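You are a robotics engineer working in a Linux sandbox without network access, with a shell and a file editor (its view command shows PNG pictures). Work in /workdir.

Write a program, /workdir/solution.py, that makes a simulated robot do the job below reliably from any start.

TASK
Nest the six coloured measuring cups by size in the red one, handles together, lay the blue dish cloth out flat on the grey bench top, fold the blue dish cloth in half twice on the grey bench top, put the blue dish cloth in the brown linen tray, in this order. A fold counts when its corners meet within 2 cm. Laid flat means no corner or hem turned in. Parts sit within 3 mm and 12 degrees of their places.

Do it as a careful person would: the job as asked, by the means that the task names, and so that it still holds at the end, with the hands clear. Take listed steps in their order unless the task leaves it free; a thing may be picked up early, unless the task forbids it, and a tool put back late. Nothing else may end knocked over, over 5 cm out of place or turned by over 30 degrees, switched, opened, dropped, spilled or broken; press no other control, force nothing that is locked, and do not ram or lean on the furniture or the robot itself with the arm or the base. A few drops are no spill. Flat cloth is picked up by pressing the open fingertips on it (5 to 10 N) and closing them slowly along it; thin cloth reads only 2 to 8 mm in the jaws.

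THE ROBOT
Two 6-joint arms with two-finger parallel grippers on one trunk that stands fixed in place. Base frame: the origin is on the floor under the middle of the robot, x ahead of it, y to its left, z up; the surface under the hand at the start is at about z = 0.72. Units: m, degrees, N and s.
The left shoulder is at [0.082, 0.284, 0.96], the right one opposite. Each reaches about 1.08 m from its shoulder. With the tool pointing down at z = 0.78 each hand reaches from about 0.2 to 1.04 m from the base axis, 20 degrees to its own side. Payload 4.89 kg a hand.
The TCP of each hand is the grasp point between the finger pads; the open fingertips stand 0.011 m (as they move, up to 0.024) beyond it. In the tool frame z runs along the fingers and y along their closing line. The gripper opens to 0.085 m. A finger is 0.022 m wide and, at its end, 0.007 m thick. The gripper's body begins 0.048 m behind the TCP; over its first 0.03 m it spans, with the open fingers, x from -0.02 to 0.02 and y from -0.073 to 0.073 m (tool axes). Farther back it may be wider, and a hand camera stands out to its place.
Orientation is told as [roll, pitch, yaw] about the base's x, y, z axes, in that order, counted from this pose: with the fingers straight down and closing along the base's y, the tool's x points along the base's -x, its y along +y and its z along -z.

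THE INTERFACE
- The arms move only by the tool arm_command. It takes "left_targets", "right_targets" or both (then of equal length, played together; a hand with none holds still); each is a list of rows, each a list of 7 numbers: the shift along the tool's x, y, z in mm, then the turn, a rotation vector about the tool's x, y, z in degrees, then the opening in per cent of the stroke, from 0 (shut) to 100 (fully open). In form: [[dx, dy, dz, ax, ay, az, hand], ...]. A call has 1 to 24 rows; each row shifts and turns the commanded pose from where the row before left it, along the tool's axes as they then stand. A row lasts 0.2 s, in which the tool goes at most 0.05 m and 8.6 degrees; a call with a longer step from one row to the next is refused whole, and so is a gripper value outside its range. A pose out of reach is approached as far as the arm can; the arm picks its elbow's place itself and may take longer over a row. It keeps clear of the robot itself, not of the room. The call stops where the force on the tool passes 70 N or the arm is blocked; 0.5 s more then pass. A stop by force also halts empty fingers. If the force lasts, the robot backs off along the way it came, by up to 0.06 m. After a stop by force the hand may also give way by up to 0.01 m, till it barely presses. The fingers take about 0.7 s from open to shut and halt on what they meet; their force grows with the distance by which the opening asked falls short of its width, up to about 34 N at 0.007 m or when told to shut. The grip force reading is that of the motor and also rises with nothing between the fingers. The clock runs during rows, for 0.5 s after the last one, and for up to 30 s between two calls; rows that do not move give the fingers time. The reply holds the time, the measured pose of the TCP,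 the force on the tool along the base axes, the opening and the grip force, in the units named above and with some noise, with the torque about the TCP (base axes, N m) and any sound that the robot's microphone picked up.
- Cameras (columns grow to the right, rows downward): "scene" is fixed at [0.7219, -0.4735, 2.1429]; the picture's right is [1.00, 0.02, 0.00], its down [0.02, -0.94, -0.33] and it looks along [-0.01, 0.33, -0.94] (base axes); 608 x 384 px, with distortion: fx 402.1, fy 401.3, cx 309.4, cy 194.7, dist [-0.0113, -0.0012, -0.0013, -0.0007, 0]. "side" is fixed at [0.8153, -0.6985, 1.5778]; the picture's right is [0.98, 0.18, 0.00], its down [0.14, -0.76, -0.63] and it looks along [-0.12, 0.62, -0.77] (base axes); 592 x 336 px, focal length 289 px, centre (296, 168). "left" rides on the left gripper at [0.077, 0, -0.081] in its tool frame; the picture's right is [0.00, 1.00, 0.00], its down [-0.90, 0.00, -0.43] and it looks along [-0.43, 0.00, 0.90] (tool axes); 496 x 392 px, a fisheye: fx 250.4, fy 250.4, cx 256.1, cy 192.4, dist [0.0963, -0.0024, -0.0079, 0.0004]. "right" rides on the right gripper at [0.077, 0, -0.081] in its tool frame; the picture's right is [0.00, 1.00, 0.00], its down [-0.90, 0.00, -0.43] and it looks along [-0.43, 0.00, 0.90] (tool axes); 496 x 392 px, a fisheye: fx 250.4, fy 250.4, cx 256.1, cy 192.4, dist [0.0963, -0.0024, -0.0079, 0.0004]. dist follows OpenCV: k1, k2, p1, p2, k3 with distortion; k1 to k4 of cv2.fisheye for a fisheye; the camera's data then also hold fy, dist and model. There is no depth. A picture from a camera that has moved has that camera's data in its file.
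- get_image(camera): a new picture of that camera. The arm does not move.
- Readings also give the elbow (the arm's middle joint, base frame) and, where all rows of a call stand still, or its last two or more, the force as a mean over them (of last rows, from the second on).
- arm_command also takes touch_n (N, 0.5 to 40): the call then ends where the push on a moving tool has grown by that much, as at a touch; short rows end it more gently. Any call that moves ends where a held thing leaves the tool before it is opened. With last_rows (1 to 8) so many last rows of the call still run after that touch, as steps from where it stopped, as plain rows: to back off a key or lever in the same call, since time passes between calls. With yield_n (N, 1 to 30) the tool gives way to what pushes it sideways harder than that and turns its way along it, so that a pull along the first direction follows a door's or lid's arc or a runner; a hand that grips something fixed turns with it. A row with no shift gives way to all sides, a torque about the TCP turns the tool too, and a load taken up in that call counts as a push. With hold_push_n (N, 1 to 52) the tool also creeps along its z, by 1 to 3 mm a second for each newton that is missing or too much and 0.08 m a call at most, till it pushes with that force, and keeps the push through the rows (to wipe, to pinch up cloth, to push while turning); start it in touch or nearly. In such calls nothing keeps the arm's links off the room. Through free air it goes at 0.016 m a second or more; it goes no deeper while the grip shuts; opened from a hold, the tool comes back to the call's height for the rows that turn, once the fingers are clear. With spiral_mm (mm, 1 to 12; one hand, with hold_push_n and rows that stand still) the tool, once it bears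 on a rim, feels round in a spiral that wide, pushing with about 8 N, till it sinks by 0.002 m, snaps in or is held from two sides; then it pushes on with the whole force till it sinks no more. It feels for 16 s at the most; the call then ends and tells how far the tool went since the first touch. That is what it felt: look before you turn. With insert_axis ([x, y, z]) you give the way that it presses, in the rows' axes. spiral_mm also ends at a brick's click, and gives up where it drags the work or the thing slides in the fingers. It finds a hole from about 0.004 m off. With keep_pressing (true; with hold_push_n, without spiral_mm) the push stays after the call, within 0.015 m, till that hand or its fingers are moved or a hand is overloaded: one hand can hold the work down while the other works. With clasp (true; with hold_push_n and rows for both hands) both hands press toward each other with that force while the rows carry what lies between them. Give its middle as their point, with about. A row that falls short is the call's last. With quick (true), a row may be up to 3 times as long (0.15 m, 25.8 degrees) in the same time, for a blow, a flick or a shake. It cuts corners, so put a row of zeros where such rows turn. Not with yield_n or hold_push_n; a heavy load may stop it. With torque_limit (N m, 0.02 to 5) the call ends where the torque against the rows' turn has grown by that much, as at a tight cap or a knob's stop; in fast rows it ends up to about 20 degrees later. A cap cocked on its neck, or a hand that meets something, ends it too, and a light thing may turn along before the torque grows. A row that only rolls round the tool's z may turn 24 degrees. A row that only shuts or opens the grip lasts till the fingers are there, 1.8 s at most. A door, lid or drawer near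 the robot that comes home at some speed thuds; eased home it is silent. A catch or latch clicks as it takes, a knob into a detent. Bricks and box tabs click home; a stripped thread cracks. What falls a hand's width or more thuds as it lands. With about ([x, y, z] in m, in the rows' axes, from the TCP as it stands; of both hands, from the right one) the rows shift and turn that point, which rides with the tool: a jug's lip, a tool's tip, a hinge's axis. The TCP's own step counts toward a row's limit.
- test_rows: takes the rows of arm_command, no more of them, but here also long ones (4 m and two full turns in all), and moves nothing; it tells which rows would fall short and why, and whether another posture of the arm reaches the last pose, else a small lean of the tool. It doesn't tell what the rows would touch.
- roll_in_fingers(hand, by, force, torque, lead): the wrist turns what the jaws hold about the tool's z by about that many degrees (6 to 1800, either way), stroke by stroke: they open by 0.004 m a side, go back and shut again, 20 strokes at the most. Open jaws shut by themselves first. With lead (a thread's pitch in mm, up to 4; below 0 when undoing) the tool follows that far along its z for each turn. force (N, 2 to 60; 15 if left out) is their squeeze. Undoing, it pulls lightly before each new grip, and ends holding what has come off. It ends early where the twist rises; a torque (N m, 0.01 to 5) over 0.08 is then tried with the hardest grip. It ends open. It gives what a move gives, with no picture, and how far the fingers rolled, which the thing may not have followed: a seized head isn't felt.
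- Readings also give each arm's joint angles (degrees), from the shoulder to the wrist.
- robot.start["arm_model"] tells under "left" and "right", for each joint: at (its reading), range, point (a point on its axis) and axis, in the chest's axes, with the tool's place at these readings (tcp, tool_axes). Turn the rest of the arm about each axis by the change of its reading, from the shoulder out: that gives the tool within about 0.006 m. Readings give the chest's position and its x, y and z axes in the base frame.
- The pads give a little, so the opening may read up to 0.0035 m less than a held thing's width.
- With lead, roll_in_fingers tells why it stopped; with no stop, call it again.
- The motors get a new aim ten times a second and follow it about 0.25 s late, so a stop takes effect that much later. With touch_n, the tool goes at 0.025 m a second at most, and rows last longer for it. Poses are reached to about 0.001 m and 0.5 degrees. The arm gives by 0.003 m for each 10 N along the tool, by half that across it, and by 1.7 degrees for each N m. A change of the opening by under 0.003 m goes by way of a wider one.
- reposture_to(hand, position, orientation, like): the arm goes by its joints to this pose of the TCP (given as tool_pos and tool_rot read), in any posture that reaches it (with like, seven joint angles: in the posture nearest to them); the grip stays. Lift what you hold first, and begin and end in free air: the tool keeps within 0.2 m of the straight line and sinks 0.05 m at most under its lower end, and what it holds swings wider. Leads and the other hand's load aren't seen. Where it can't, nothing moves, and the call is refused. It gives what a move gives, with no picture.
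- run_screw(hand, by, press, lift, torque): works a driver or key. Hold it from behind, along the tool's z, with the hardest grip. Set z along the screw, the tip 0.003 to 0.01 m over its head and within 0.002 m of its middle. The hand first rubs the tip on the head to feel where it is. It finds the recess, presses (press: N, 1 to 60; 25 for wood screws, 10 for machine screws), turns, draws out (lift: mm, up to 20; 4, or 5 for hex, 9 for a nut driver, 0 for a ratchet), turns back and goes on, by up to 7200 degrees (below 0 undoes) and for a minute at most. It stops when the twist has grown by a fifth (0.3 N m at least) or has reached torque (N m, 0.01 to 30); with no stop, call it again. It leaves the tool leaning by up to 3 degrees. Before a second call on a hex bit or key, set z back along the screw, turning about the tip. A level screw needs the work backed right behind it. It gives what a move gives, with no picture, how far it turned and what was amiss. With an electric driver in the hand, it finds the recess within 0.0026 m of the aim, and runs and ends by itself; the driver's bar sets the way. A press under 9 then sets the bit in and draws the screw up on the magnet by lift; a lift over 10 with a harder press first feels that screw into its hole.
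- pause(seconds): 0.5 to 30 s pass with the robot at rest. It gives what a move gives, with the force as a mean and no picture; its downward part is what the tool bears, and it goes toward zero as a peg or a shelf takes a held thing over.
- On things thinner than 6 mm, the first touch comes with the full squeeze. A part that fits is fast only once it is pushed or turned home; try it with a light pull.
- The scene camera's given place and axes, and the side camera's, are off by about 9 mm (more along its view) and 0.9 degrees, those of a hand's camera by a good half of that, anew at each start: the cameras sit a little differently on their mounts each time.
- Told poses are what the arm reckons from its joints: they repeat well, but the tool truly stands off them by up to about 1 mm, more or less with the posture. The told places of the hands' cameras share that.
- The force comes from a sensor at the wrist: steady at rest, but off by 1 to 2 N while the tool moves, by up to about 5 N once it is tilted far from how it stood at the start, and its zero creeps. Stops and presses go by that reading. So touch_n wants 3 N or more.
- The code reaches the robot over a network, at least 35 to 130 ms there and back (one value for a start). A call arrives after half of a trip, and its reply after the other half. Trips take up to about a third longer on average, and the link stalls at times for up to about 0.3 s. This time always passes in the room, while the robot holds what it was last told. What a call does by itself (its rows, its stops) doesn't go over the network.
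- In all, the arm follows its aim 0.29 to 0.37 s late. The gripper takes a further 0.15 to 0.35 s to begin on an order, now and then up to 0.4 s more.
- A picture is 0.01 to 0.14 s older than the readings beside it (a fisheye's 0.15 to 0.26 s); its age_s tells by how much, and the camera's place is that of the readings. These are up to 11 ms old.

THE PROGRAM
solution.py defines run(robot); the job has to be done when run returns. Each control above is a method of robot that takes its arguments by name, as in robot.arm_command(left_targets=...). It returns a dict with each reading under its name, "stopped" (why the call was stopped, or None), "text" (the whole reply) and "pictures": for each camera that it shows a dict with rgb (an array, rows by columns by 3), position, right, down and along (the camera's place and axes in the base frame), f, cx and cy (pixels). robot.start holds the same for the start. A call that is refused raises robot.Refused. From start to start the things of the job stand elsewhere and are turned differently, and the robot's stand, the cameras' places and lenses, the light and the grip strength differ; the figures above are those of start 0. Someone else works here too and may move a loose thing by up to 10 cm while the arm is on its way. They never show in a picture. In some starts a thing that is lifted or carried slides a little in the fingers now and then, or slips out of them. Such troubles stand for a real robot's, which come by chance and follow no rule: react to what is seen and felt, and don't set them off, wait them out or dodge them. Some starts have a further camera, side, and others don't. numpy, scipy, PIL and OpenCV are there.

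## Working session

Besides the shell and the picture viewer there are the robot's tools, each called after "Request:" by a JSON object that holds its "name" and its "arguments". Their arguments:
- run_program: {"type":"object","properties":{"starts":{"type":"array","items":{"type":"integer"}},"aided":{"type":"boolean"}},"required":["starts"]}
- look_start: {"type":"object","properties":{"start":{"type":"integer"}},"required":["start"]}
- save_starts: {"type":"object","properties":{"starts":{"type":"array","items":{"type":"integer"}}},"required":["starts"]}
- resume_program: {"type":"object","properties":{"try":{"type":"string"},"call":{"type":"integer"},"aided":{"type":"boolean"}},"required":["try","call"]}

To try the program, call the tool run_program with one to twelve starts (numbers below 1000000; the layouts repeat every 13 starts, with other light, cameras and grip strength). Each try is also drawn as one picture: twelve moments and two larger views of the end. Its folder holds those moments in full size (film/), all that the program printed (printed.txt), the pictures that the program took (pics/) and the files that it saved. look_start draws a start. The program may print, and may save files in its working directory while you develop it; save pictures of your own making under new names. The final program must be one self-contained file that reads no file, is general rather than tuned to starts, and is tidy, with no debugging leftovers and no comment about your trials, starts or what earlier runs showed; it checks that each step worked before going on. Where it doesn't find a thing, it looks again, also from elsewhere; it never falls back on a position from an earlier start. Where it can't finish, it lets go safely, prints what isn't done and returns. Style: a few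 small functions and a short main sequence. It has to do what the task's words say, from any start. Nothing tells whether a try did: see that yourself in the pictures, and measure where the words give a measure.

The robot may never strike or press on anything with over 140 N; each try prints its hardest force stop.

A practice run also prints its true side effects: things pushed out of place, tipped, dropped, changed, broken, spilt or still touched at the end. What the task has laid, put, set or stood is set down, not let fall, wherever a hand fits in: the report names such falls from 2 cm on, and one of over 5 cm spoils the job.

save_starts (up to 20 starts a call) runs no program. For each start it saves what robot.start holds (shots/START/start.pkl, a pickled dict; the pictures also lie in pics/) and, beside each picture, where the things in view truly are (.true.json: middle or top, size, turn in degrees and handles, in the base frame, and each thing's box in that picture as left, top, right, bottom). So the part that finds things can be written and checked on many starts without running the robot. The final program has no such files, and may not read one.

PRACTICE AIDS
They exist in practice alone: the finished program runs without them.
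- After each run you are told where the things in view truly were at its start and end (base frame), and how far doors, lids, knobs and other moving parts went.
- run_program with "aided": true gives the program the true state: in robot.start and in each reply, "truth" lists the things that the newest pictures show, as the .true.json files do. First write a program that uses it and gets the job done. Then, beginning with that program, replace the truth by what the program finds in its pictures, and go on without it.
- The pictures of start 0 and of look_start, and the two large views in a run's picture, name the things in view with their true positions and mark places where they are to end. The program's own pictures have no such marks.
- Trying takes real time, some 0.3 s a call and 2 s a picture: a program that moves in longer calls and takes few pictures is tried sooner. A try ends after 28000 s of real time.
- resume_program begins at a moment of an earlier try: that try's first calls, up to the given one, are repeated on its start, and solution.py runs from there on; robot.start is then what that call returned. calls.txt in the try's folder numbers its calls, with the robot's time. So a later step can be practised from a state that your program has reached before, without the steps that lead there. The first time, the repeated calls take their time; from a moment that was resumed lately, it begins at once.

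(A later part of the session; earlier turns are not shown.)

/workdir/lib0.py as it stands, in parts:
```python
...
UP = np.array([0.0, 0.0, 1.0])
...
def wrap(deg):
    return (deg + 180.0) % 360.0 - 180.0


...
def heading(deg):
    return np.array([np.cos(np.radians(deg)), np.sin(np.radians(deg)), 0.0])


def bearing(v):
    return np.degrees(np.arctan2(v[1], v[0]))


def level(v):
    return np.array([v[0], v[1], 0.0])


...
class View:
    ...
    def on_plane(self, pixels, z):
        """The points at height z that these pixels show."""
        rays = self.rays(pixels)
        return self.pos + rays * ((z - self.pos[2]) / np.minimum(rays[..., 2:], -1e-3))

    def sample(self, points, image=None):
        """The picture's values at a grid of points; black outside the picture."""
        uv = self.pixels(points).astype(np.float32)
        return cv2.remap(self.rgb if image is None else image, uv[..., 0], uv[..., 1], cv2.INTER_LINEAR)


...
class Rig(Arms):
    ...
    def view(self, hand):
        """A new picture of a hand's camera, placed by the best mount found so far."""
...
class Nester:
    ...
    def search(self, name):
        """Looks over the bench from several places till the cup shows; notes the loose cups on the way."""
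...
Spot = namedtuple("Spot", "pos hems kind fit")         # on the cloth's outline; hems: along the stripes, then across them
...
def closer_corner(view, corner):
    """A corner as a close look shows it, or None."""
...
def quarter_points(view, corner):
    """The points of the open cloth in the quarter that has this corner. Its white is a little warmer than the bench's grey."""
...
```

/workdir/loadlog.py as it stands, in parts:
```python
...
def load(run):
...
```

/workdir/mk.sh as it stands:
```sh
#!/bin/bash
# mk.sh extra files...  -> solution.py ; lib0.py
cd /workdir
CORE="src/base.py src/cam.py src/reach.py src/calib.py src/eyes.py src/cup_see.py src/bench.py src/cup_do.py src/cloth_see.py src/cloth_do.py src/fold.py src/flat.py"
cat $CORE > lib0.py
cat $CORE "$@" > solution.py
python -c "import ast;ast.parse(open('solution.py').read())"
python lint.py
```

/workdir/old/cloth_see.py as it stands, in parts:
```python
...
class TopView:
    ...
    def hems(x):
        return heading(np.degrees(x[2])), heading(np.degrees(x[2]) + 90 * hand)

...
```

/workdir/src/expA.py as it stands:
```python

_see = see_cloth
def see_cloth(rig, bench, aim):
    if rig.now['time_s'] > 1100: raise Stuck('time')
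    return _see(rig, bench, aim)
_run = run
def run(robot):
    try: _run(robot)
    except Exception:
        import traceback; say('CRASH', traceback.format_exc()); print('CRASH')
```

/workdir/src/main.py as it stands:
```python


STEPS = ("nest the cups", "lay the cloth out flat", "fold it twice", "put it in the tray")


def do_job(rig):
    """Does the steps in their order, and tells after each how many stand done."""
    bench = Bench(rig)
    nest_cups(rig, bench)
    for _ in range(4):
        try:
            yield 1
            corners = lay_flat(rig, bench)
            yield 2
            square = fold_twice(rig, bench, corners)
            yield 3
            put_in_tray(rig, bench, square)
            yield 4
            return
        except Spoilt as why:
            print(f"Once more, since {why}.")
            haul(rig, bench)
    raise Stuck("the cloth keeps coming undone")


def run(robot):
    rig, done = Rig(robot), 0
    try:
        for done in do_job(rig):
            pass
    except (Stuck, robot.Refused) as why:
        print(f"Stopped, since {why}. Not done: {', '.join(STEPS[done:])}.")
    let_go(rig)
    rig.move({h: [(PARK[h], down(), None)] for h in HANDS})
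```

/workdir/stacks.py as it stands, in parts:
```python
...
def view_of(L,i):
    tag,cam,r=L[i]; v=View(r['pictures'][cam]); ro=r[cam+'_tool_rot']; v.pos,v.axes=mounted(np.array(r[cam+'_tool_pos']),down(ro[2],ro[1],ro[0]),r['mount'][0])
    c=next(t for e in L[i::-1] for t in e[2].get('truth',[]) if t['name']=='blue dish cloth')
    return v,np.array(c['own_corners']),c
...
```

View /workdir/view/a.png

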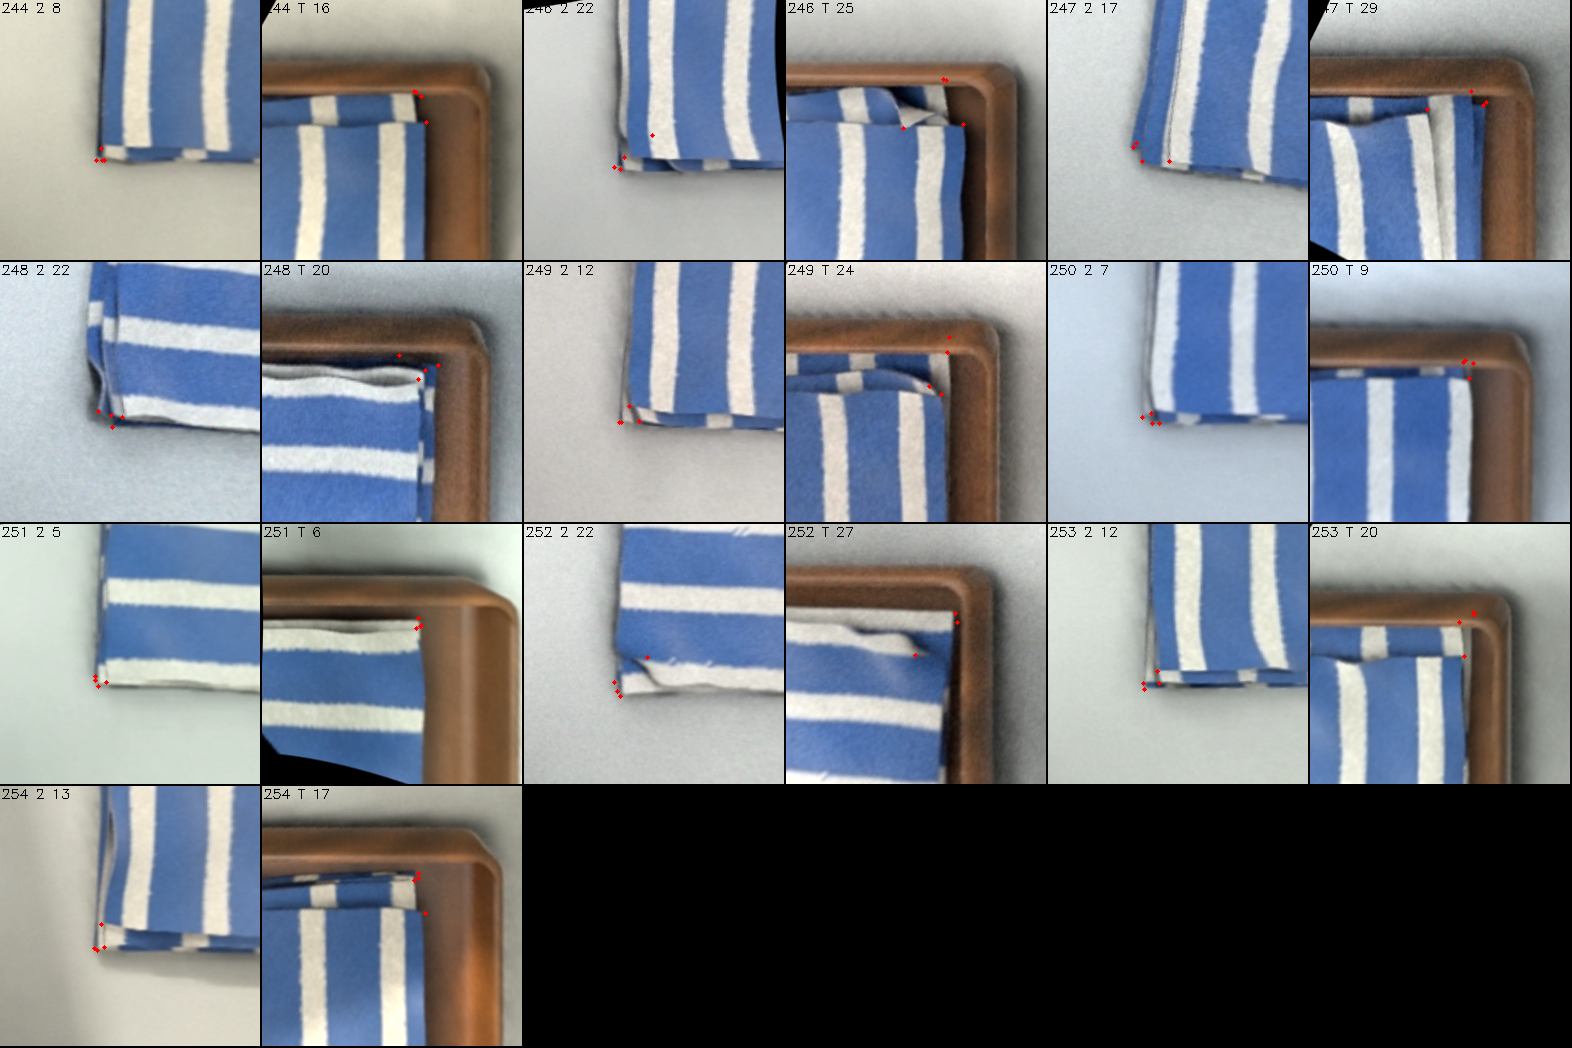

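```bash
cd /workdir; cat > holds.py <<'E'
import sys,re
rows=[]
for run in sys.argv[1:]:
    S=[l for l in open(run+'/out.txt') if l.startswith(('SEE','CLOSE'))]
    for k,(a,b) in enumerate(zip(S,S[1:])):
        m=re.search(r'area (\S+) (\[.*?\]).*plan facing 0 yaw (\S+) span (\S+)/\S+ away (\d)',a)
        if m and b.startswith('SEE'):
            n=re.search(r'area (\S+).*open\', (\S+) (\[.*?\])',b)
            prev=re.search(r'facing (\S+)',S[k-1]) if k else None
            rows.append((abs(int(m[3]))>45,float(m[1]),'%s after %s area %s %-18s yaw %4s span %s away %s -> %s %s %s'%(run[5:8]+run[-4:],prev[1] if prev else '-',m[1],m[2],m[3],m[4],m[5],n and n[1],n and n[3],' '.join(S[k+2].split()[3:5])[:50] if S[k+2:] and S[k+2].startswith('CLOSE') else '')))
for r in sorted(rows):
    if r[1]>0.72: print(r[2])
E
python holds.py runs/052_* runs/057_* runs/060_*
```

```text
057t239 after 1 area 0.721 [98, 91, 86, 83]   yaw   -4 span 0.200 away 1 -> 0.838 [242, 333, 267, 302] 
060t252 after 1 area 0.734 [99, 89, 93]       yaw    3 span 0.184 away 0 -> 0.930 [331, 313, 310, 317] 
052t221 after 1 area 0.737 [98, 97, 92, 91]   yaw    1 span 0.182 away 0 -> 0.751 [265, 273, 285, 269] 
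060t245 after 1 area 0.740 [99, 98, 92]       yaw    0 span 0.188 away 0 -> 0.832 [319, 269, 331, 220] 
057t241 after 1 area 0.741 [99, 98, 93, 89]   yaw    0 span 0.229 away 0 -> 0.951 [329, 334, 328, 331] bwwb ok
060t250 after 1 area 0.744 [99, 93, 93, 85]   yaw    2 span 0.189 away 0 -> 0.851 [326, 267, 330, 278] 
060t250 after 0 area 0.745 [99, 93, 84, 82]   yaw   -5 span 0.228 away 0 -> 0.859 [332, 270, 305, 285] wwww c29,c29,c29,c29,c27,c27,c27,c27,c28,c28,c14,c
052t222 after 1 area 0.749 [98, 93, 95, 87]   yaw    0 span 0.189 away 0 -> 0.850 [296, 267, 333, 311] 
052t221 after 0 area 0.750 [99, 98, 97, 97]   yaw    0 span 0.188 away 1 -> 0.312 [185, 170, 92, 300] 
052t221 after 0 area 0.751 [99, 98, 98, 96]   yaw    0 span 0.186 away 1 -> 0.750 [264, 273, 285, 277] 
057t232 after 1 area 0.766 [99, 98, 87]       yaw   -5 span 0.190 away 0 -> 0.822 [327, 281, 293, 326] ww-b c19,c19,c43,c43,c25,c25,c49,c49,c23,c23,t14,t
060t245 after 1 area 0.768 [99, 92, 80, 85]   yaw   -1 span 0.194 away 0 -> 0.813 [320, 269, 330, 231] 
052t223 after 0 area 0.777 [98, 91, 96]       yaw   -7 span 0.225 away 0 -> 0.956 [332, 319, 318, 330] wbbw t12
057t237 after 1 area 0.781 [99, 94, 84]       yaw   -1 span 0.225 away 0 -> 0.856 [265, 287, 313, 334] 
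052t224 after 1 area 0.785 [98, 97, 85, 75]   yaw    5 span 0.192 away 0 -> 0.875 [287, 310, 260, 285] 
057t242 after 1 area 0.789 [97, 89, 86]       yaw    9 span 0.227 away 0 -> 0.933 [313, 334, 328, 319] 
052t221 after 1 area 0.791 [99, 98, 88, 78]   yaw   -2 span 0.227 away 0 -> 0.940 [329, 336, 320, 327] wbbw c16,c16
057t241 after 1 area 0.796 [98, 98, 92]       yaw    0 span 0.195 away 0 -> 0.848 [276, 312, 309, 330] 
057t233 after 1 area 0.797 [98, 93, 79, 79]   yaw   -3 span 0.212 away 0 -> 0.945 [317, 316, 327, 317] wwbb t9,t13
052t223 after 1 area 0.802 [99, 92, 91, 79]   yaw    1 span 0.228 away 0 -> 0.949 [333, 321, 314, 330] bwwb t18
060t244 after 1 area 0.803 [99, 98, 83, 82]   yaw   -2 span 0.225 away 0 -> 0.910 [333, 335, 281, 319] 
060t243 after - area 0.804 [98, 97, 81, 78]   yaw    5 span 0.228 away 1 -> 0.924 [332, 335, 297, 326] 
057t240 after 1 area 0.809 [98, 98, 85]       yaw    0 span 0.227 away 0 -> 0.939 [329, 321, 332, 332] bwwb ok
052t225 after 1 area 0.816 [99, 98, 83]       yaw    0 span 0.225 away 0 -> 0.921 [333, 332, 312, 323] 
060t254 after 1 area 0.818 [99, 97, 86, 75]   yaw    5 span 0.222 away 0 -> 0.952 [334, 333, 337, 333] wwbb ok
052t222 after 1 area 0.821 [99, 92, 97]       yaw    1 span 0.226 away 0 -> 0.915 [323, 333, 333, 332] 
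060t251 after 1 area 0.822 [99, 89, 93, 82]   yaw    2 span 0.227 away 0 -> 0.947 [327, 333, 328, 332] bwwb ok
052t228 after 1 area 0.824 [98, 93, 85, 77]   yaw    4 span 0.193 away 0 -> 0.814 [253, 267, 300, 326] bbww c49,c49,c53,c53,c45,c45,c43,c43,c33,c33,t12
060t243 after 1 area 0.825 [98, 94, 76]       yaw    0 span 0.177 away 0 -> 0.858 [297, 329, 267, 331] 
052t219 after 1 area 0.827 [99, 98, 91]       yaw   -8 span 0.228 away 0 -> 0.929 [322, 316, 331, 328] 
060t245 after 0 area 0.832 [99, 98, 85, 77]   yaw    0 span 0.186 away 1 -> 0.821 [334, 234, 328, 268] bwwb c96,c96,c68,c68,c58,c58,c52,c52,c41,c41,c38,c
052t226 after 0 area 0.836 [98, 92, 80]       yaw   18 span 0.225 away 1 -> 0.908 [317, 334, 329, 255] 
057t235 after 1 area 0.836 [99, 97, 90, 80]   yaw    3 span 0.225 away 0 -> 0.959 [315, 329, 330, 320] bwwb t13
057t239 after 0 area 0.838 [98, 97, 88, 76]   yaw    0 span 0.227 away 0 -> 0.952 [332, 336, 325, 333] bwwb ok
052t229 after 1 area 0.840 [99, 98, 91, 87]   yaw    0 span 0.228 away 0 -> 0.967 [334, 334, 335, 335] wbbw ok
057t231 after 1 area 0.841 [98, 91, 96, 81]   yaw    0 span 0.229 away 0 -> 0.910 [316, 320, 330, 318] 
052t220 after 1 area 0.842 [99, 92, 97]       yaw   -4 span 0.227 away 0 -> 0.960 [327, 337, 333, 334] bwwb c14,c14
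057t234 after 1 area 0.844 [98, 98, 87, 76]   yaw    0 span 0.227 away 0 -> 0.944 [323, 334, 336, 337] bwwb c13,c13
052t230 after 1 area 0.845 [99, 92, 97, 84]   yaw   -2 span 0.226 away 0 -> 0.958 [332, 324, 324, 336] bwwb t16
057t241 after 0 area 0.848 [93, 94, 89, 83]   yaw    0 span 0.190 away 1 -> 0.803 [263, 314, 321, 332] bbww c163,c163,c18,c18,c45,c45,c60,c60,c64,c64,c67
060t250 after 0 area 0.851 [98, 92, 92, 80]   yaw   -1 span 0.188 away 1 -> 0.788 [331, 233, 333, 270] 
057t237 after 0 area 0.856 [94, 98, 96, 88]   yaw    0 span 0.191 away 1 -> 0.876 [237, 320, 333, 334] 
060t243 after 0 area 0.858 [93, 98, 90, 93]   yaw    0 span 0.192 away 1 -> 0.802 [204, 323, 268, 334] bbww c151,c151,c34,c34,c45,c45,c52,c52,c64,c64,c66
052t230 after 1 area 0.862 [99, 93, 77]       yaw   -1 span 0.227 away 0 -> 0.899 [276, 309, 328, 329] 
052t224 after 0 area 0.875 [98, 95, 89, 86]   yaw    0 span 0.195 away 1 -> 0.900 [325, 315, 235, 301] 
057t237 after 0 area 0.876 [99, 93, 96, 77]   yaw   -1 span 0.226 away 0 -> 0.875 [263, 322, 328, 333] wwbb c19,c19,c37,c37,c33,c33,c27,c27,c18,c18
060t247 after 0 area 0.882 [98, 92, 90, 94]   yaw    0 span 0.226 away 1 -> 0.887 [337, 334, 268, 330] wwbb c13,c13,c29,c29,c31,c31,c34,c34
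060t249 after 1 area 0.893 [98, 98, 80]       yaw    0 span 0.226 away 0 -> 0.910 [339, 315, 289, 316] bbww c48,c48,c35,c35,t13
052t230 after 0 area 0.899 [99, 93, 88, 92]   yaw    2 span 0.222 away 1 -> 0.953 [333, 319, 333, 329] bbww ok
060t248 after 1 area 0.906 [97, 97, 90, 86]   yaw    0 span 0.226 away 0 -> 0.940 [330, 323, 319, 336] bwwb c13,c13
052t226 after 0 area 0.908 [99, 98, 91]       yaw  -11 span 0.225 away 0 -> 0.888 [243, 313, 336, 273] ww-b c23,c23,c11,c11,c16,c16,c29,c29,c57,c57,c22,c
057t231 after 0 area 0.910 [92, 91, 89]       yaw    0 span 0.216 away 1 -> 0.941 [329, 327, 325, 335] bwwb ok
060t244 after 0 area 0.910 [94, 98, 95, 86]   yaw    2 span 0.223 away 1 -> 0.956 [335, 334, 334, 334] wwbb ok
052t222 after 0 area 0.915 [98, 97, 91, 79]   yaw    0 span 0.225 away 1 -> 0.960 [336, 333, 335, 335] bwwb ok
060t253 after 0 area 0.920 [99, 99, 83, 81, 75] yaw    0 span 0.226 away 0 -> 0.963 [336, 338, 331, 331] wwbb ok
052t225 after 0 area 0.921 [94, 96, 94, 86]   yaw    2 span 0.225 away 1 -> 0.963 [335, 335, 332, 333] wwbb ok
060t243 after 0 area 0.924 [98, 97, 91, 77]   yaw   -5 span 0.228 away 0 -> 0.957 [332, 335, 329, 330] wbbw ok
052t219 after 0 area 0.929 [98, 96, 75]       yaw    1 span 0.224 away 1 -> 0.954 [322, 336, 335, 330] bwwb ok
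060t252 after 0 area 0.930 [95, 91, 75]       yaw    0 span 0.226 away 1 -> 0.938 [336, 315, 309, 335] bwbb ok
057t242 after 0 area 0.933 [97, 92, 96, 83]   yaw   -7 span 0.224 away 1 -> 0.962 [331, 334, 332, 330] bbww ok
052t228 after - area 0.961 [99, 99, 98, 96]   yaw    3 span 0.226 away 1 -> 0.947 [336, 334, 334, 334] wwbb c106,c106
060t250 after 0 area 0.788 [98, 92, 89, 90]   yaw  -80 span 0.231 away 1 -> 0.745 [325, 189, 316, 234] 
060t253 after 0 area 0.824 [92, 88, 82]       yaw   88 span 0.220 away 1 -> 0.920 [331, 332, 328, 328] 
052t222 after 0 area 0.850 [98, 92, 93]       yaw   88 span 0.222 away 1 -> 0.949 [332, 312, 320, 328] bbww t13
060t243 after - area 0.851 [99, 99, 96, 91]   yaw   81 span 0.230 away 0 -> 0.803 [268, 269, 196, 330] bbbw c34,c34,c27,c27,c35,c35,c49,c49,c80,c80,c55,c
057t236 after 0 area 0.927 [93, 97, 97, 91]   yaw  -89 span 0.224 away 1 -> 0.930 [330, 325, 329, 335] bwwb ok
```

```bash
cd /workdir; cat tops.py; python tops.py view/a.png 0.75 'p,open' runs/060_start243 runs/060_start250 runs/060_start245
```

```text
import sys,glob,cv2,numpy as np
# tops.py OUT SCALE pattern rundirs : one row per run
out,scale,pat=sys.argv[1],float(sys.argv[2]),sys.argv[3]
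rows=[]
for d in sys.argv[4:]:
    fs=sorted(f for p in pat.split(',') for f in glob.glob(d+'/top_*_'+p+'.png')); r=[]
    for f in fs:
        im=cv2.resize(cv2.imread(f),(int(281*scale),)*2,interpolation=cv2.INTER_AREA)
        cv2.putText(im,d.split('start')[-1]+' '+f.split('top_')[-1][:-4],(2,12),0,0.42,(0,0,255),1); r.append(im)
    if r: rows.append(np.hstack(r))
W=1900; lines=[]
for r in rows:
    for k in range(0,r.shape[1],W//r.shape[0]*r.shape[0]):
        part=r[:,k:k+W//r.shape[0]*r.shape[0]]
        if lines and lines[-1].shape[1]+part.shape[1]+8<=W and k==0: lines[-1]=np.hstack([lines[-1],np.full((part.shape[0],8,3),255,np.uint8),part])
        else: lines.append(part)
w=max(l.shape[1] for l in lines)
cv2.imwrite(out,np.vstack([np.pad(l,((0,2),(0,w-l.shape[1]),(0,0))) for l in lines]))
```

View /workdir/view/a.png

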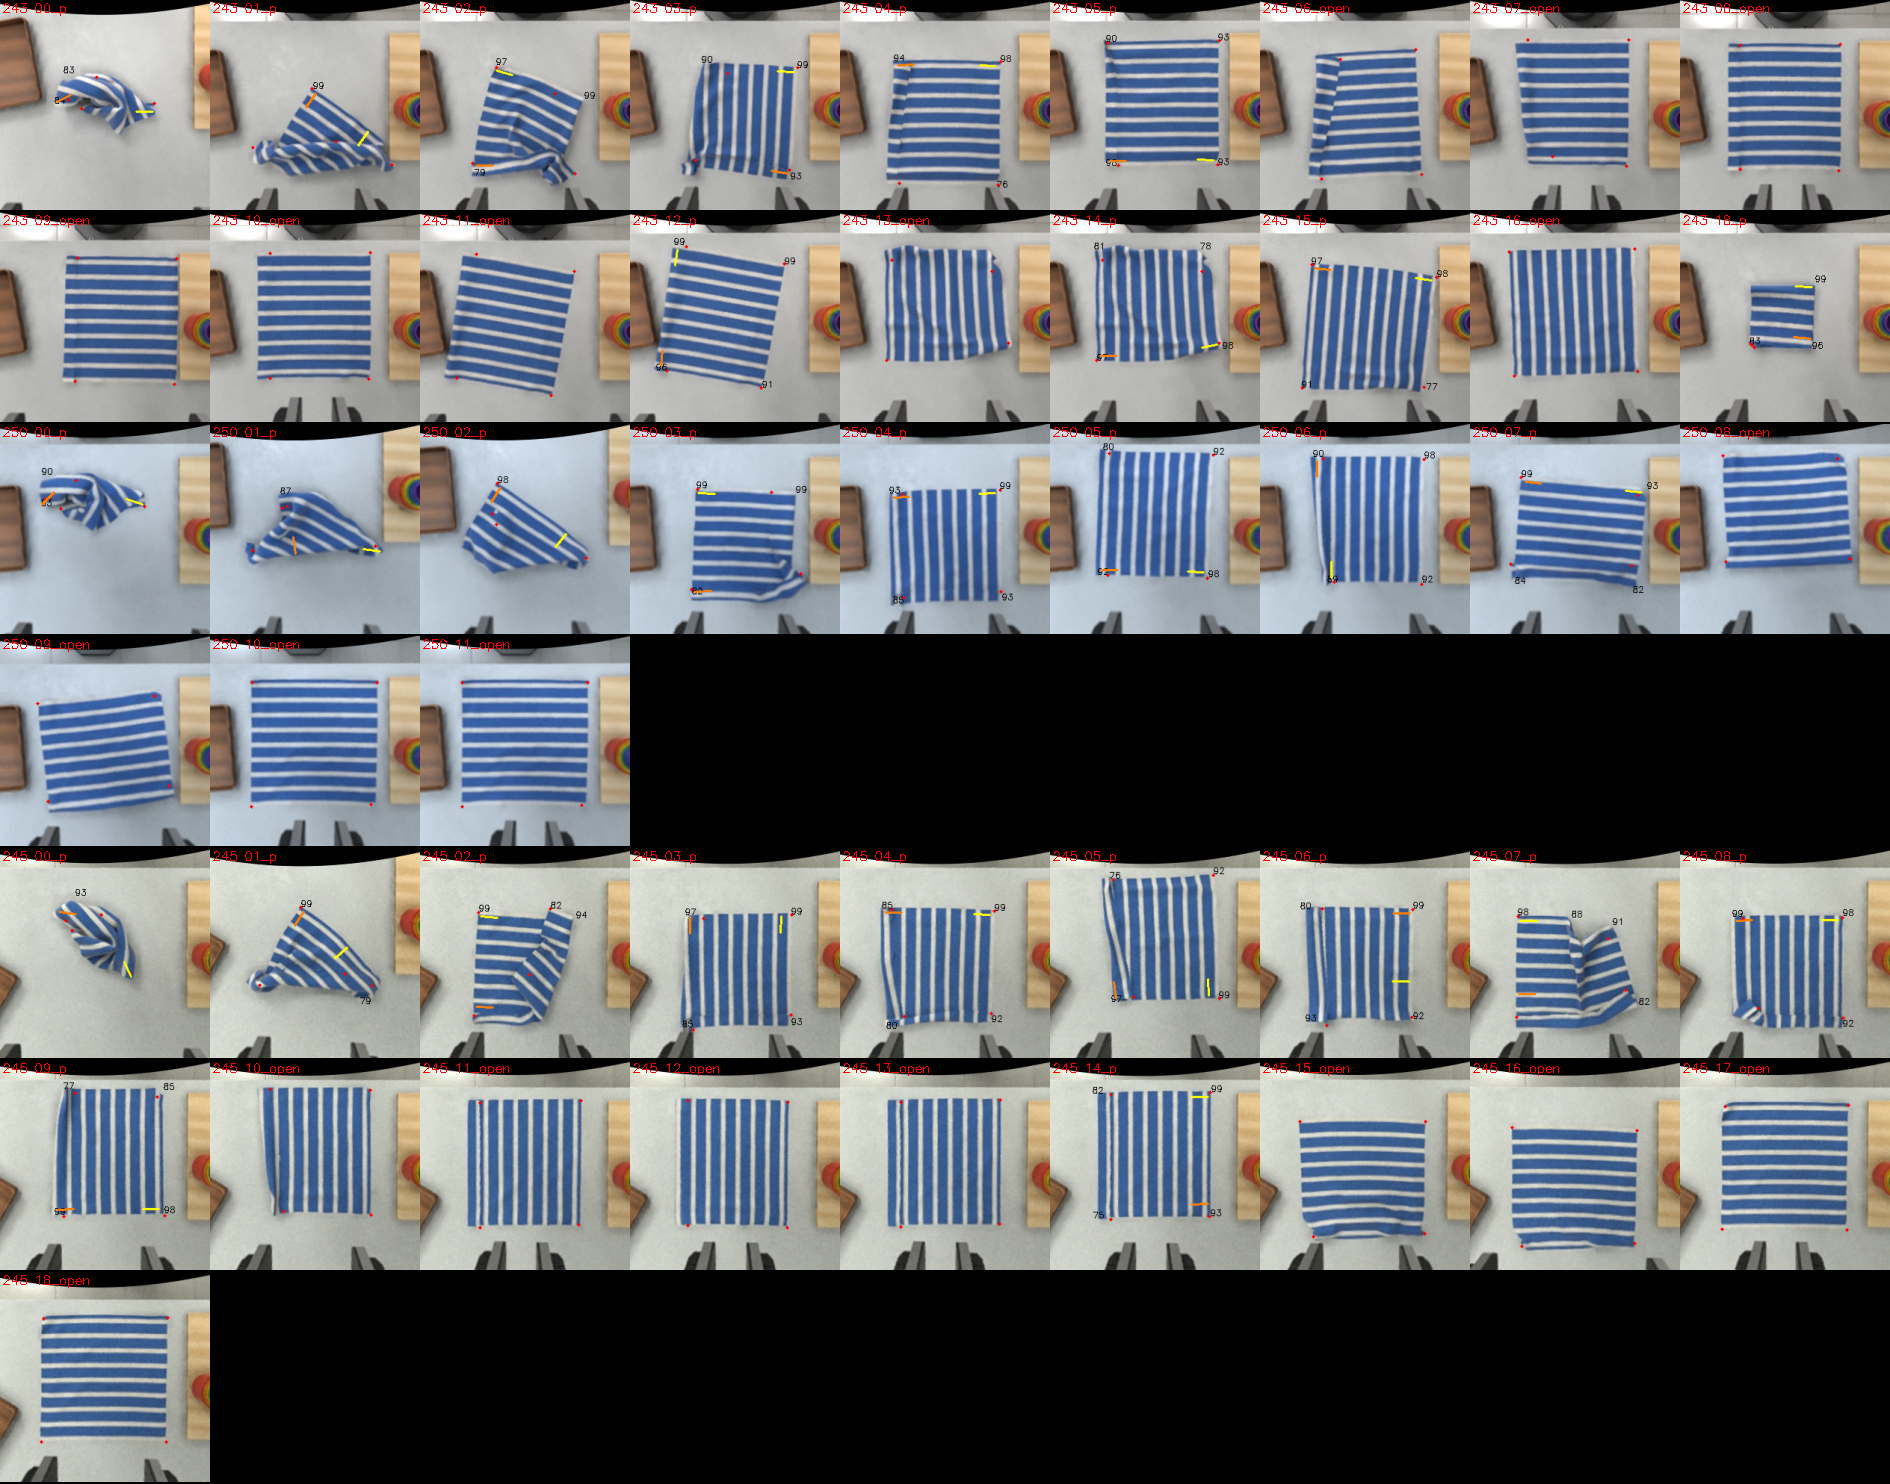

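```bash
cd /workdir; ./mk.sh src/main.py src/dbg.py src/expA.py >/dev/null; cat > stackset.py <<'E'
"""collects close looks at laid corners -> stackset.pkl"""
import sys,re,glob,pickle
from lib0 import *
from loadlog import load
from stacks import view_of
out=[]
for run in sorted(glob.glob('runs/05[27]_*')+glob.glob('runs/06*')):
    try: txt=open(run+'/out.txt').read()
    except: continue
    if 'fold1' not in txt: continue
    L=load(run); items=[]
    for m in re.finditer(r'PH #(\d+) (fold1|fold2) (.*)',txt):
        items+=[(int(i),m[2][-1]) for i in re.findall(r'CN #(\d+)',txt[:m.start()])[-2 if m[2]=='fold1' else -1:]]
    items+=[(int(m[1]),'S'+m[2]) for m in re.finditer(r'STACK #(\d+) (\w)',txt)]
    for i,tag in items:
        v,oc,c=view_of(L,i); mid0=v.on_plane(v.centre[None],0.722)[0]
        near=oc[np.argsort(np.linalg.norm(oc-mid0,axis=1))[:2 if tag=='1' else 4]]
        out.append((run[5:8]+run[-4:],i,tag,v,near,np.array(c['centre'])))
pickle.dump(out,open('stackset.pkl','wb')); print(len(out))
E
python stackset.py
cat > t21.py <<'E'
import pickle
from lib0 import *
def measures(view, corner):
    along, across = np.meshgrid(np.arange(0.003, 0.06, 0.001), np.arange(0.001, 0.034, 0.001))
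    logs = np.log(cv2.GaussianBlur(view.rgb.astype(np.float32), (0, 0), 0.7) + 6)
    patch = view.sample(corner.pos + along[..., None] * corner.hems[0] + across[..., None] * corner.hems[1], logs)
    profile = np.median(patch[:, 30:], axis=1)[:, None]
    n = len(profile)
    d = np.min([np.linalg.norm(patch[3:n - 3, :25] - profile[3 + k:n - 3 + k], axis=2) for k in range(-3, 4)], axis=0)
    body = quarter_points(view, corner)
    off = (body - corner.pos) @ corner.hems.T
    out = -np.array([np.percentile(off[(off[:, 1 - k] > 0.005) & (off[:, 1 - k] < 0.04), k], 0.2) for k in (0, 1)])
    return (d > 0.25).sum(), (d > 0.4).sum(), out * 1000
rows=[]
for name,i,tag,v,near,centre in pickle.load(open('stackset.pkl','rb')):
    k=near.mean(0); s=np.sign(centre-k)
    yaw=wrap(4*(bearing(centre-k)-45))/4 if tag[-1]!='1' else 0
    q=round((bearing(centre-k)-45-yaw)/90)*90+yaw if tag!='1' else round((bearing(s)-45)/90)*90
    guess=Spot(level(k)+0.722*UP,np.array([heading(q),heading(q+90)]),None,0)
    c=closer_corner(v,guess)
    d=max(np.linalg.norm(a-b) for a in near for b in near)*1000; dxy=max(np.linalg.norm((a-b)[:2]) for a in near for b in near)*1000
    if c is None: rows.append((tag,d,'%s #%d %s d%d xy%d None'%(name,i,tag,d,dxy))); continue
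    a,b,o=measures(v,c); top=near[near[:,2].argmax()]
    rows.append((tag,d,'%s #%3d %2s d%2d xy%2d z%2d fit %.2f ear %3d %3d out %s  err %s %s'%(name,i,tag,d,dxy,top[2]*1000-720,c.fit,a,b,o.round(),((top-c.pos)@c.hems.T*1000).round(),'x' if abs(c.hems[0][0])>0.7 else 'y')))
for r in sorted(rows): print(r[2])
E
python t21.py | awk '{print}' | cut -c1-100
```

```text
133
060t253 # 44  1 d 1 xy 1 z 2 fit 0.98 ear   0   0 out [-0.  2.]  err [ 1. -1.] y
057t241 # 96  1 d 1 xy 1 z 2 fit 0.98 ear   0   0 out [0. 2.]  err [-1.  1.] x
060t251 # 47  1 d 1 xy 1 z 2 fit 0.98 ear   3   0 out [-1. -0.]  err [0. 2.] x
060t254 # 49  1 d 1 xy 1 z 2 fit 0.98 ear 552 127 out [14.  2.]  err [-0. -1.] y
060t249 # 55  1 d 2 xy 0 z 3 fit 0.99 ear   0   0 out [-0.  2.]  err [ 2. -1.] y
052t221 # 74  1 d 2 xy 2 z 5 fit 0.99 ear   0   0 out [-1.  2.]  err [0. 0.] x
052t226 # 49  1 d 2 xy 1 z 3 fit 0.98 ear   0   0 out [-0. -0.]  err [ 0. -1.] y
052t227 # 50  1 d 2 xy 1 z 3 fit 0.99 ear  32   0 out [-0. -0.]  err [-2.  3.] x
052t229 # 51  1 d 2 xy 1 z 3 fit 0.99 ear   0   0 out [-1.  1.]  err [1. 0.] x
060t249 # 56  1 d 2 xy 1 z 3 fit 0.99 ear   0   0 out [-0.  2.]  err [ 2. -1.] y
052t220 #105  1 d 2 xy 1 z 3 fit 0.99 ear   6   0 out [-1. -0.]  err [-0.  2.] x
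052t221 # 75  1 d 2 xy 1 z 3 fit 0.99 ear   4   0 out [-0. -0.]  err [-2.  2.] x
052t222 # 42  1 d 2 xy 1 z 3 fit 0.98 ear   0   0 out [ 1. -0.]  err [-1.  0.] x
057t234 # 51  1 d 2 xy 1 z 6 fit 0.99 ear   0   0 out [0. 1.]  err [-2.  1.] x
057t240 # 44  1 d 2 xy 1 z 3 fit 0.99 ear   0   0 out [-0.  1.]  err [-2.  1.] x
052t220 # 57  1 d 2 xy 2 z 3 fit 0.98 ear   7   0 out [-0. -0.]  err [-2.  1.] x
052t223 # 47  1 d 2 xy 2 z 3 fit 0.99 ear   0   0 out [-0. -0.]  err [-1.  1.] x
057t233 # 63  1 d 2 xy 2 z 1 fit 0.98 ear   1   0 out [-0. -1.]  err [ 2. -4.] y
060t244 # 43  1 d 2 xy 2 z 3 fit 0.99 ear   0   0 out [-0. -0.]  err [ 1. -2.] y
060t244 # 44  1 d 2 xy 2 z 3 fit 0.98 ear   0   0 out [-1.  2.]  err [ 2. -2.] y
052t224 # 69  1 d 2 xy 2 z 7 fit 0.99 ear   0   0 out [ 1. -0.]  err [-1.  2.] x
052t222 # 43  1 d 3 xy 2 z 4 fit 0.99 ear   0   0 out [-1.  1.]  err [ 2. -0.] x
052t230 # 49  1 d 3 xy 2 z 2 fit 0.98 ear   0   0 out [ 0. -0.]  err [-3.  2.] x
052t230 # 50  1 d 3 xy 2 z11 fit 0.99 ear   0   0 out [-0.  1.]  err [0. 2.] x
057t231 # 53  1 d 3 xy 2 z 5 fit 0.98 ear   0   0 out [-0.  1.]  err [-1. -1.] x
057t237 # 63  1 d 3 xy 2 z 3 fit 0.99 ear   0   0 out [-0. -0.]  err [ 0. -1.] y
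057t242 # 45  1 d 3 xy 2 z 4 fit 0.99 ear   0   0 out [-0.  5.]  err [1. 0.] y
057t234 # 50  1 d 3 xy 1 z 5 fit 0.98 ear   1   0 out [-1. -0.]  err [-1. -1.] x
060t254 # 50  1 d 3 xy 3 z 2 fit 0.99 ear   0   0 out [-0.  2.]  err [ 1. -3.] y
052t229 # 52  1 d 3 xy 2 z 3 fit 0.98 ear   0   0 out [-0. -0.]  err [-3.  2.] x
052t227 # 51  1 d 3 xy 2 z 4 fit 0.99 ear   0   0 out [-0.  1.]  err [ 1. -1.] x
052t229 #116  1 d 3 xy 3 z 3 fit 0.99 ear   2   0 out [-0. -0.]  err [-3.  1.] x
060t245 # 94  1 d 3 xy 3 z 3 fit 0.99 ear   0   0 out [-0. -1.]  err [-2. -2.] y
057t235 # 57  1 d 3 xy 3 z 8 fit 0.99 ear   0   0 out [-0. -0.]  err [1. 2.] x
052t227 # 79  1 d 3 xy 3 z 2 fit 0.99 ear   0   0 out [-0.  2.]  err [-2.  0.] x
052t229 # 86  1 d 3 xy 3 z 2 fit 0.99 ear   0   0 out [-0. -0.]  err [-1.  2.] x
052t229 #115  1 d 3 xy 3 z 2 fit 0.99 ear   0   0 out [-0.  2.]  err [-1.  2.] x
057t231 # 52  1 d 3 xy 3 z 2 fit 1.00 ear   0   0 out [-0. -0.]  err [-1.  0.] x
057t232 # 52  1 d 3 xy 3 z16 fit 0.99 ear   1   0 out [ 1. -0.]  err [-0.  3.] y
060t243 # 87  1 d 4 xy 3 z 3 fit 0.99 ear   0   0 out [-1.  3.]  err [0. 0.] x
057t240 # 43  1 d 4 xy 4 z 3 fit 0.99 ear   0   0 out [-0. -0.]  err [-1.  0.] x
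057t241 # 57  1 d 4 xy 4 z 5 fit 0.99 ear   0   0 out [-0. -1.]  err [1. 0.] x
052t223 # 48  1 d 4 xy 3 z14 fit 0.98 ear   0   0 out [-0.  1.]  err [-1.  1.] x
052t219 # 67  1 d 4 xy 4 z 3 fit 0.98 ear   0   0 out [-0.  1.]  err [-2. -2.] x
057t239 # 47  1 d 4 xy 2 z 6 fit 0.98 ear   0   0 out [-1.  2.]  err [-0.  0.] x
052t224 # 68  1 d 4 xy 4 z 3 fit 0.99 ear  13   6 out [-1.  2.]  err [0. 3.] x
052t227 # 80  1 d 4 xy 4 z 2 fit 0.98 ear   0   0 out [-0. -0.]  err [-1.  2.] x
060t247 # 57  1 d 4 xy 4 z 3 fit 0.98 ear   5   0 out [-0. -1.]  err [ 0. -1.] y
057t236 # 52  1 d 5 xy 4 z 8 fit 0.99 ear   0   0 out [ 0. -0.]  err [-3. -0.] x
052t225 # 43  1 d 5 xy 1 z 6 fit 0.99 ear   0   0 out [-0.  1.]  err [-1. -2.] y
052t229 # 87  1 d 5 xy 3 z 5 fit 0.98 ear   0   0 out [-0.  1.]  err [-3.  1.] x
060t252 # 42  1 d 5 xy 5 z 2 fit 0.99 ear   0   0 out [ 1. -0.]  err [-3. -1.] x
052t225 # 44  1 d 5 xy 5 z 2 fit 0.99 ear   2   2 out [-0. -0.]  err [ 4. -1.] y
060t253 # 43  1 d 5 xy 5 z 2 fit 0.97 ear  36   4 out [1. 1.]  err [ 3. -3.] y
057t236 # 51  1 d 5 xy 2 z 6 fit 0.98 ear   2   0 out [-1. -0.]  err [-1. -0.] x
060t246 # 62  1 d 5 xy 2 z 6 fit 0.99 ear   0   0 out [-0.  1.]  err [ 0. -1.] y
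060t251 # 48  1 d 5 xy 3 z 7 fit 0.99 ear   0   0 out [-0.  2.]  err [-1.  1.] x
052t228 # 93  1 d 5 xy 4 z 5 fit 0.99 ear   0   0 out [-1.  0.]  err [ 1. -1.] y
060t250 # 68  1 d 5 xy 5 z 2 fit 0.99 ear  12   0 out [ 1. -0.]  err [-2.  2.] y
052t220 #104  1 d 6 xy 6 z 2 fit 0.99 ear 219 119 out [-0.  2.]  err [ 5. -1.] x
057t237 # 64  1 d 6 xy 2 z 7 fit 0.99 ear   0   0 out [-1. -0.]  err [ 1. -0.] y
057t242 # 44  1 d 6 xy 6 z 2 fit 0.99 ear   0   0 out [2. 5.]  err [-1. -0.] y
057t239 # 46  1 d 6 xy 5 z 5 fit 0.99 ear   0   0 out [-0. -0.]  err [-1.  0.] x
060t250 # 67  1 d 6 xy 6 z 5 fit 0.98 ear   0   0 out [-0.  4.]  err [-1.  0.] y
057t241 # 97  1 d 6 xy 4 z 6 fit 0.99 ear   1   0 out [-0.  1.]  err [-3.  1.] x
057t232 # 53  1 d 6 xy 5 z 5 fit 0.99 ear   0   0 out [-0. -0.]  err [ 2. -0.] y
052t220 # 58  1 d 8 xy 3 z 9 fit 0.99 ear   0   0 out [-0.  1.]  err [ 1. -0.] x
052t226 # 50  1 d 9 xy 7 z 6 fit 0.99 ear   0   0 out [-0. -0.]  err [ 1. -1.] y
060t248 # 56  1 d 9 xy 9 z 1 fit 0.99 ear   0   0 out [-1.  2.]  err [1. 1.] x
060t247 # 58  1 d10 xy10 z 3 fit 0.99 ear   0   0 out [-0. -1.]  err [2. 1.] y
057t235 # 58  1 d10 xy 5 z11 fit 0.99 ear   2   2 out [-0.  2.]  err [3. 0.] x
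052t230 #105  1 d10 xy 9 z14 fit 0.99 ear   0   0 out [-0. -0.]  err [ 3. -1.] y
057t233 # 64  1 d12 xy 1 z13 fit 0.99 ear   0   0 out [-0. -0.]  err [ 2. -0.] y
057t241 # 58  1 d12 xy 1 z13 fit 0.99 ear   0   0 out [-0.  1.]  err [0. 1.] x
052t228 # 92  1 d13 xy 6 z13 fit 0.88 ear  13   8 out [ 2. -1.]  err [-2.  1.] y
060t245 # 95  1 d16 xy 7 z16 fit 0.98 ear  21  12 out [-0.  1.]  err [8. 1.] y
052t219 # 66  1 d17 xy 2 z18 fit 0.97 ear   7   0 out [-0. -0.]  err [0. 3.] x
060t252 # 43  1 d17 xy14 z22 fit 0.99 ear   0   0 out [-1.  1.]  err [1. 4.] x
060t246 # 63  1 d18 xy18 z 2 fit 0.98 ear 106  77 out [-1. -1.]  err [19. 10.] y
060t243 # 88  1 d21 xy 8 z21 fit 0.97 ear 100  77 out [-1. -1.]  err [6. 4.] x
060t248 # 55  1 d21 xy13 z18 fit 0.96 ear  18   6 out [-0.  0.]  err [2. 4.] x
052t230 #106  1 d37 xy29 z24 fit 0.78 ear 338 136 out [-0.  6.]  err [19. 16.] y
057t239 # 56  2 d 5 xy 4 z 6 fit 0.99 ear   0   0 out [-1.  3.]  err [ 0. -3.] y
057t234 # 58  2 d 5 xy 4 z 5 fit 0.96 ear   0   0 out [-0.  4.]  err [ 1. -1.] y
060t251 # 55  2 d 5 xy 5 z 5 fit 0.99 ear   0   0 out [-0.  4.]  err [ 5. -3.] y
057t240 # 53  2 d 7 xy 5 z 7 fit 0.99 ear   0   0 out [-0.  4.]  err [-1. -3.] y
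060t250 # 75  2 d 7 xy 6 z 8 fit 0.96 ear  12   1 out [1. 2.]  err [-3.  3.] x
052t222 # 52  2 d 8 xy 7 z 5 fit 0.94 ear   0   0 out [-0.  9.]  err [ 0. -3.] y
060t244 # 53  2 d 8 xy 6 z 7 fit 0.95 ear  63  52 out [ 1. -0.]  err [4. 0.] x
057t235 # 67  2 d 8 xy 8 z 8 fit 0.98 ear   0   0 out [-0.  4.]  err [ 6. -8.] y
057t236 # 61  2 d 8 xy 8 z 6 fit 0.92 ear   0   0 out [-0.  8.]  err [ 4. -3.] y
057t232 # 62  2 d 8 xy 8 z 7 fit 0.87 ear  65  50 out [3. 1.]  err [2. 1.] x
052t225 # 53  2 d 9 xy 6 z 8 fit 0.95 ear   0   0 out [2. 4.]  err [ 3. -1.] x
057t231 # 62  2 d10 xy 8 z 7 fit 0.99 ear   0   0 out [-1.  4.]  err [ 0. -3.] y
057t242 # 54  2 d10 xy 6 z10 fit 0.93 ear   1   0 out [2. 3.]  err [ 1. -0.] x
052t223 # 57  2 d11 xy 9 z 6 fit 0.93 ear   0   0 out [-1. 12.]  err [ 3. -4.] y
052t224 # 78  2 d11 xy 9 z 9 fit 0.94 ear   0   0 out [-0.  6.]  err [4. 1.] y
057t241 #104  2 d11 xy 5 z12 fit 0.95 ear   5   0 out [-0.  8.]  err [ 1. -4.] y
052t230 # 63  2 d12 xy11 z 6 fit 0.93 ear   7   0 out [-1. -2.]  err [ 0. 11.] y
060t249 # 63  2 d12 xy 8 z13 fit 0.94 ear  72  47 out [-0. -1.]  err [1. 5.] x
060t253 # 51  2 d12 xy 9 z10 fit 0.91 ear  70  50 out [-0. -0.]  err [1. 2.] x
060t254 # 57  2 d13 xy12 z 5 fit 0.91 ear 129 116 out [ 2. -1.]  err [9. 1.] x
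057t237 # 71  2 d13 xy 9 z13 fit 0.91 ear  20   6 out [ 3. -0.]  err [ 6. -0.] x
052t227 # 95  2 d15 xy13 z 8 fit 0.75 ear   0   0 out [-1. 11.]  err [3. 0.] y
052t228 #102  2 d15 xy10 z15 fit 0.89 ear  39  23 out [3. 2.]  err [4. 0.] x
060t247 # 65  2 d17 xy16 z 8 fit 0.93 ear   9   0 out [-0.  3.]  err [ 4. 13.] x
052t219 # 76  2 d19 xy 7 z20 fit 0.98 ear  44   0 out [0. 4.]  err [ 3. -1.] y
052t226 # 59  2 d20 xy17 z13 fit 0.76 ear 221 193 out [4. 1.]  err [10. -1.] x
057t241 # 65  2 d21 xy11 z21 fit 0.91 ear  47   2 out [ 1. -4.]  err [ 4. 11.] y
060t246 # 70  2 d22 xy22 z10 fit 0.95 ear  44  25 out [ 1. -0.]  err [4. 1.] x
060t252 # 50  2 d22 xy22 z 6 fit 1.00 ear  56  45 out [-0.  5.]  err [18. 12.] y
060t248 # 63  2 d22 xy17 z18 fit 0.97 ear  32   1 out [1. 1.]  err [ 4. -1.] y
057t233 # 73  2 d23 xy14 z20 fit 0.88 ear 169 131 out [-0.  3.]  err [13.  1.] x
060t251 # 57 S2 d 5 xy 5 z 5 fit 0.99 ear   0   0 out [-0.  4.]  err [ 5. -3.] y
060t250 # 77 S2 d 7 xy 6 z 8 fit 0.94 ear   6   2 out [2. 2.]  err [-3.  3.] x
060t244 # 55 S2 d 8 xy 6 z 7 fit 0.94 ear  64  51 out [ 1. -0.]  err [ 4. -0.] x
060t249 # 65 S2 d12 xy 8 z13 fit 0.94 ear  80  55 out [-0. -0.]  err [0. 5.] x
060t253 # 53 S2 d12 xy 9 z10 fit 0.90 ear  78  56 out [-1. -0.]  err [2. 2.] x
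060t254 # 59 S2 d13 xy12 z 5 fit 0.91 ear 133 115 out [ 2. -1.]  err [9. 1.] x
060t247 # 67 S2 d17 xy16 z 8 fit 0.91 ear  16   1 out [-0.  3.]  err [ 3. 13.] x
060t246 # 72 S2 d22 xy22 z10 fit 0.93 ear  54  36 out [ 1. -0.]  err [5. 1.] x
060t252 # 52 S2 d22 xy22 z 6 fit 0.99 ear  62  48 out [-0.  6.]  err [17. 12.] y
060t248 # 65 S2 d22 xy17 z18 fit 0.97 ear  60  14 out [1. 2.]  err [ 4. -1.] y
060t251 # 64 ST d 6 xy 5 z10 fit 0.96 ear 239  62 out [-0.  5.]  err [ 6. -2.] x
060t250 # 84 ST d 9 xy 8 z14 fit 0.91 ear  32  23 out [4. 4.]  err [-2. -0.] y
060t244 # 62 ST d16 xy16 z11 fit 0.91 ear  81  57 out [1. 1.]  err [14. -1.] y
060t254 # 66 ST d17 xy17 z11 fit 0.92 ear  85  72 out [2. 6.]  err [16.  0.] y
060t253 # 60 ST d20 xy19 z14 fit 0.76 ear 174 154 out [1. 2.]  err [-1.  3.] y
060t248 # 72 ST d20 xy20 z16 fit 0.94 ear 100  83 out [2. 7.]  err [ 6. -7.] x
060t249 # 72 ST d24 xy23 z20 fit 0.77 ear 210 145 out [-0.  2.]  err [14.  7.] y
060t246 # 79 ST d25 xy24 z21 fit 0.92 ear 289 192 out [-0.  1.]  err [19. 23.] x
060t252 # 59 ST d27 xy27 z11 fit 0.99 ear  92  54 out [1. 9.]  err [17. 13.] y
060t247 # 74 ST d29 xy28 z15 fit 0.45 ear  35   8 out [ -0. -12.]  err [ 4. 41.] y
```

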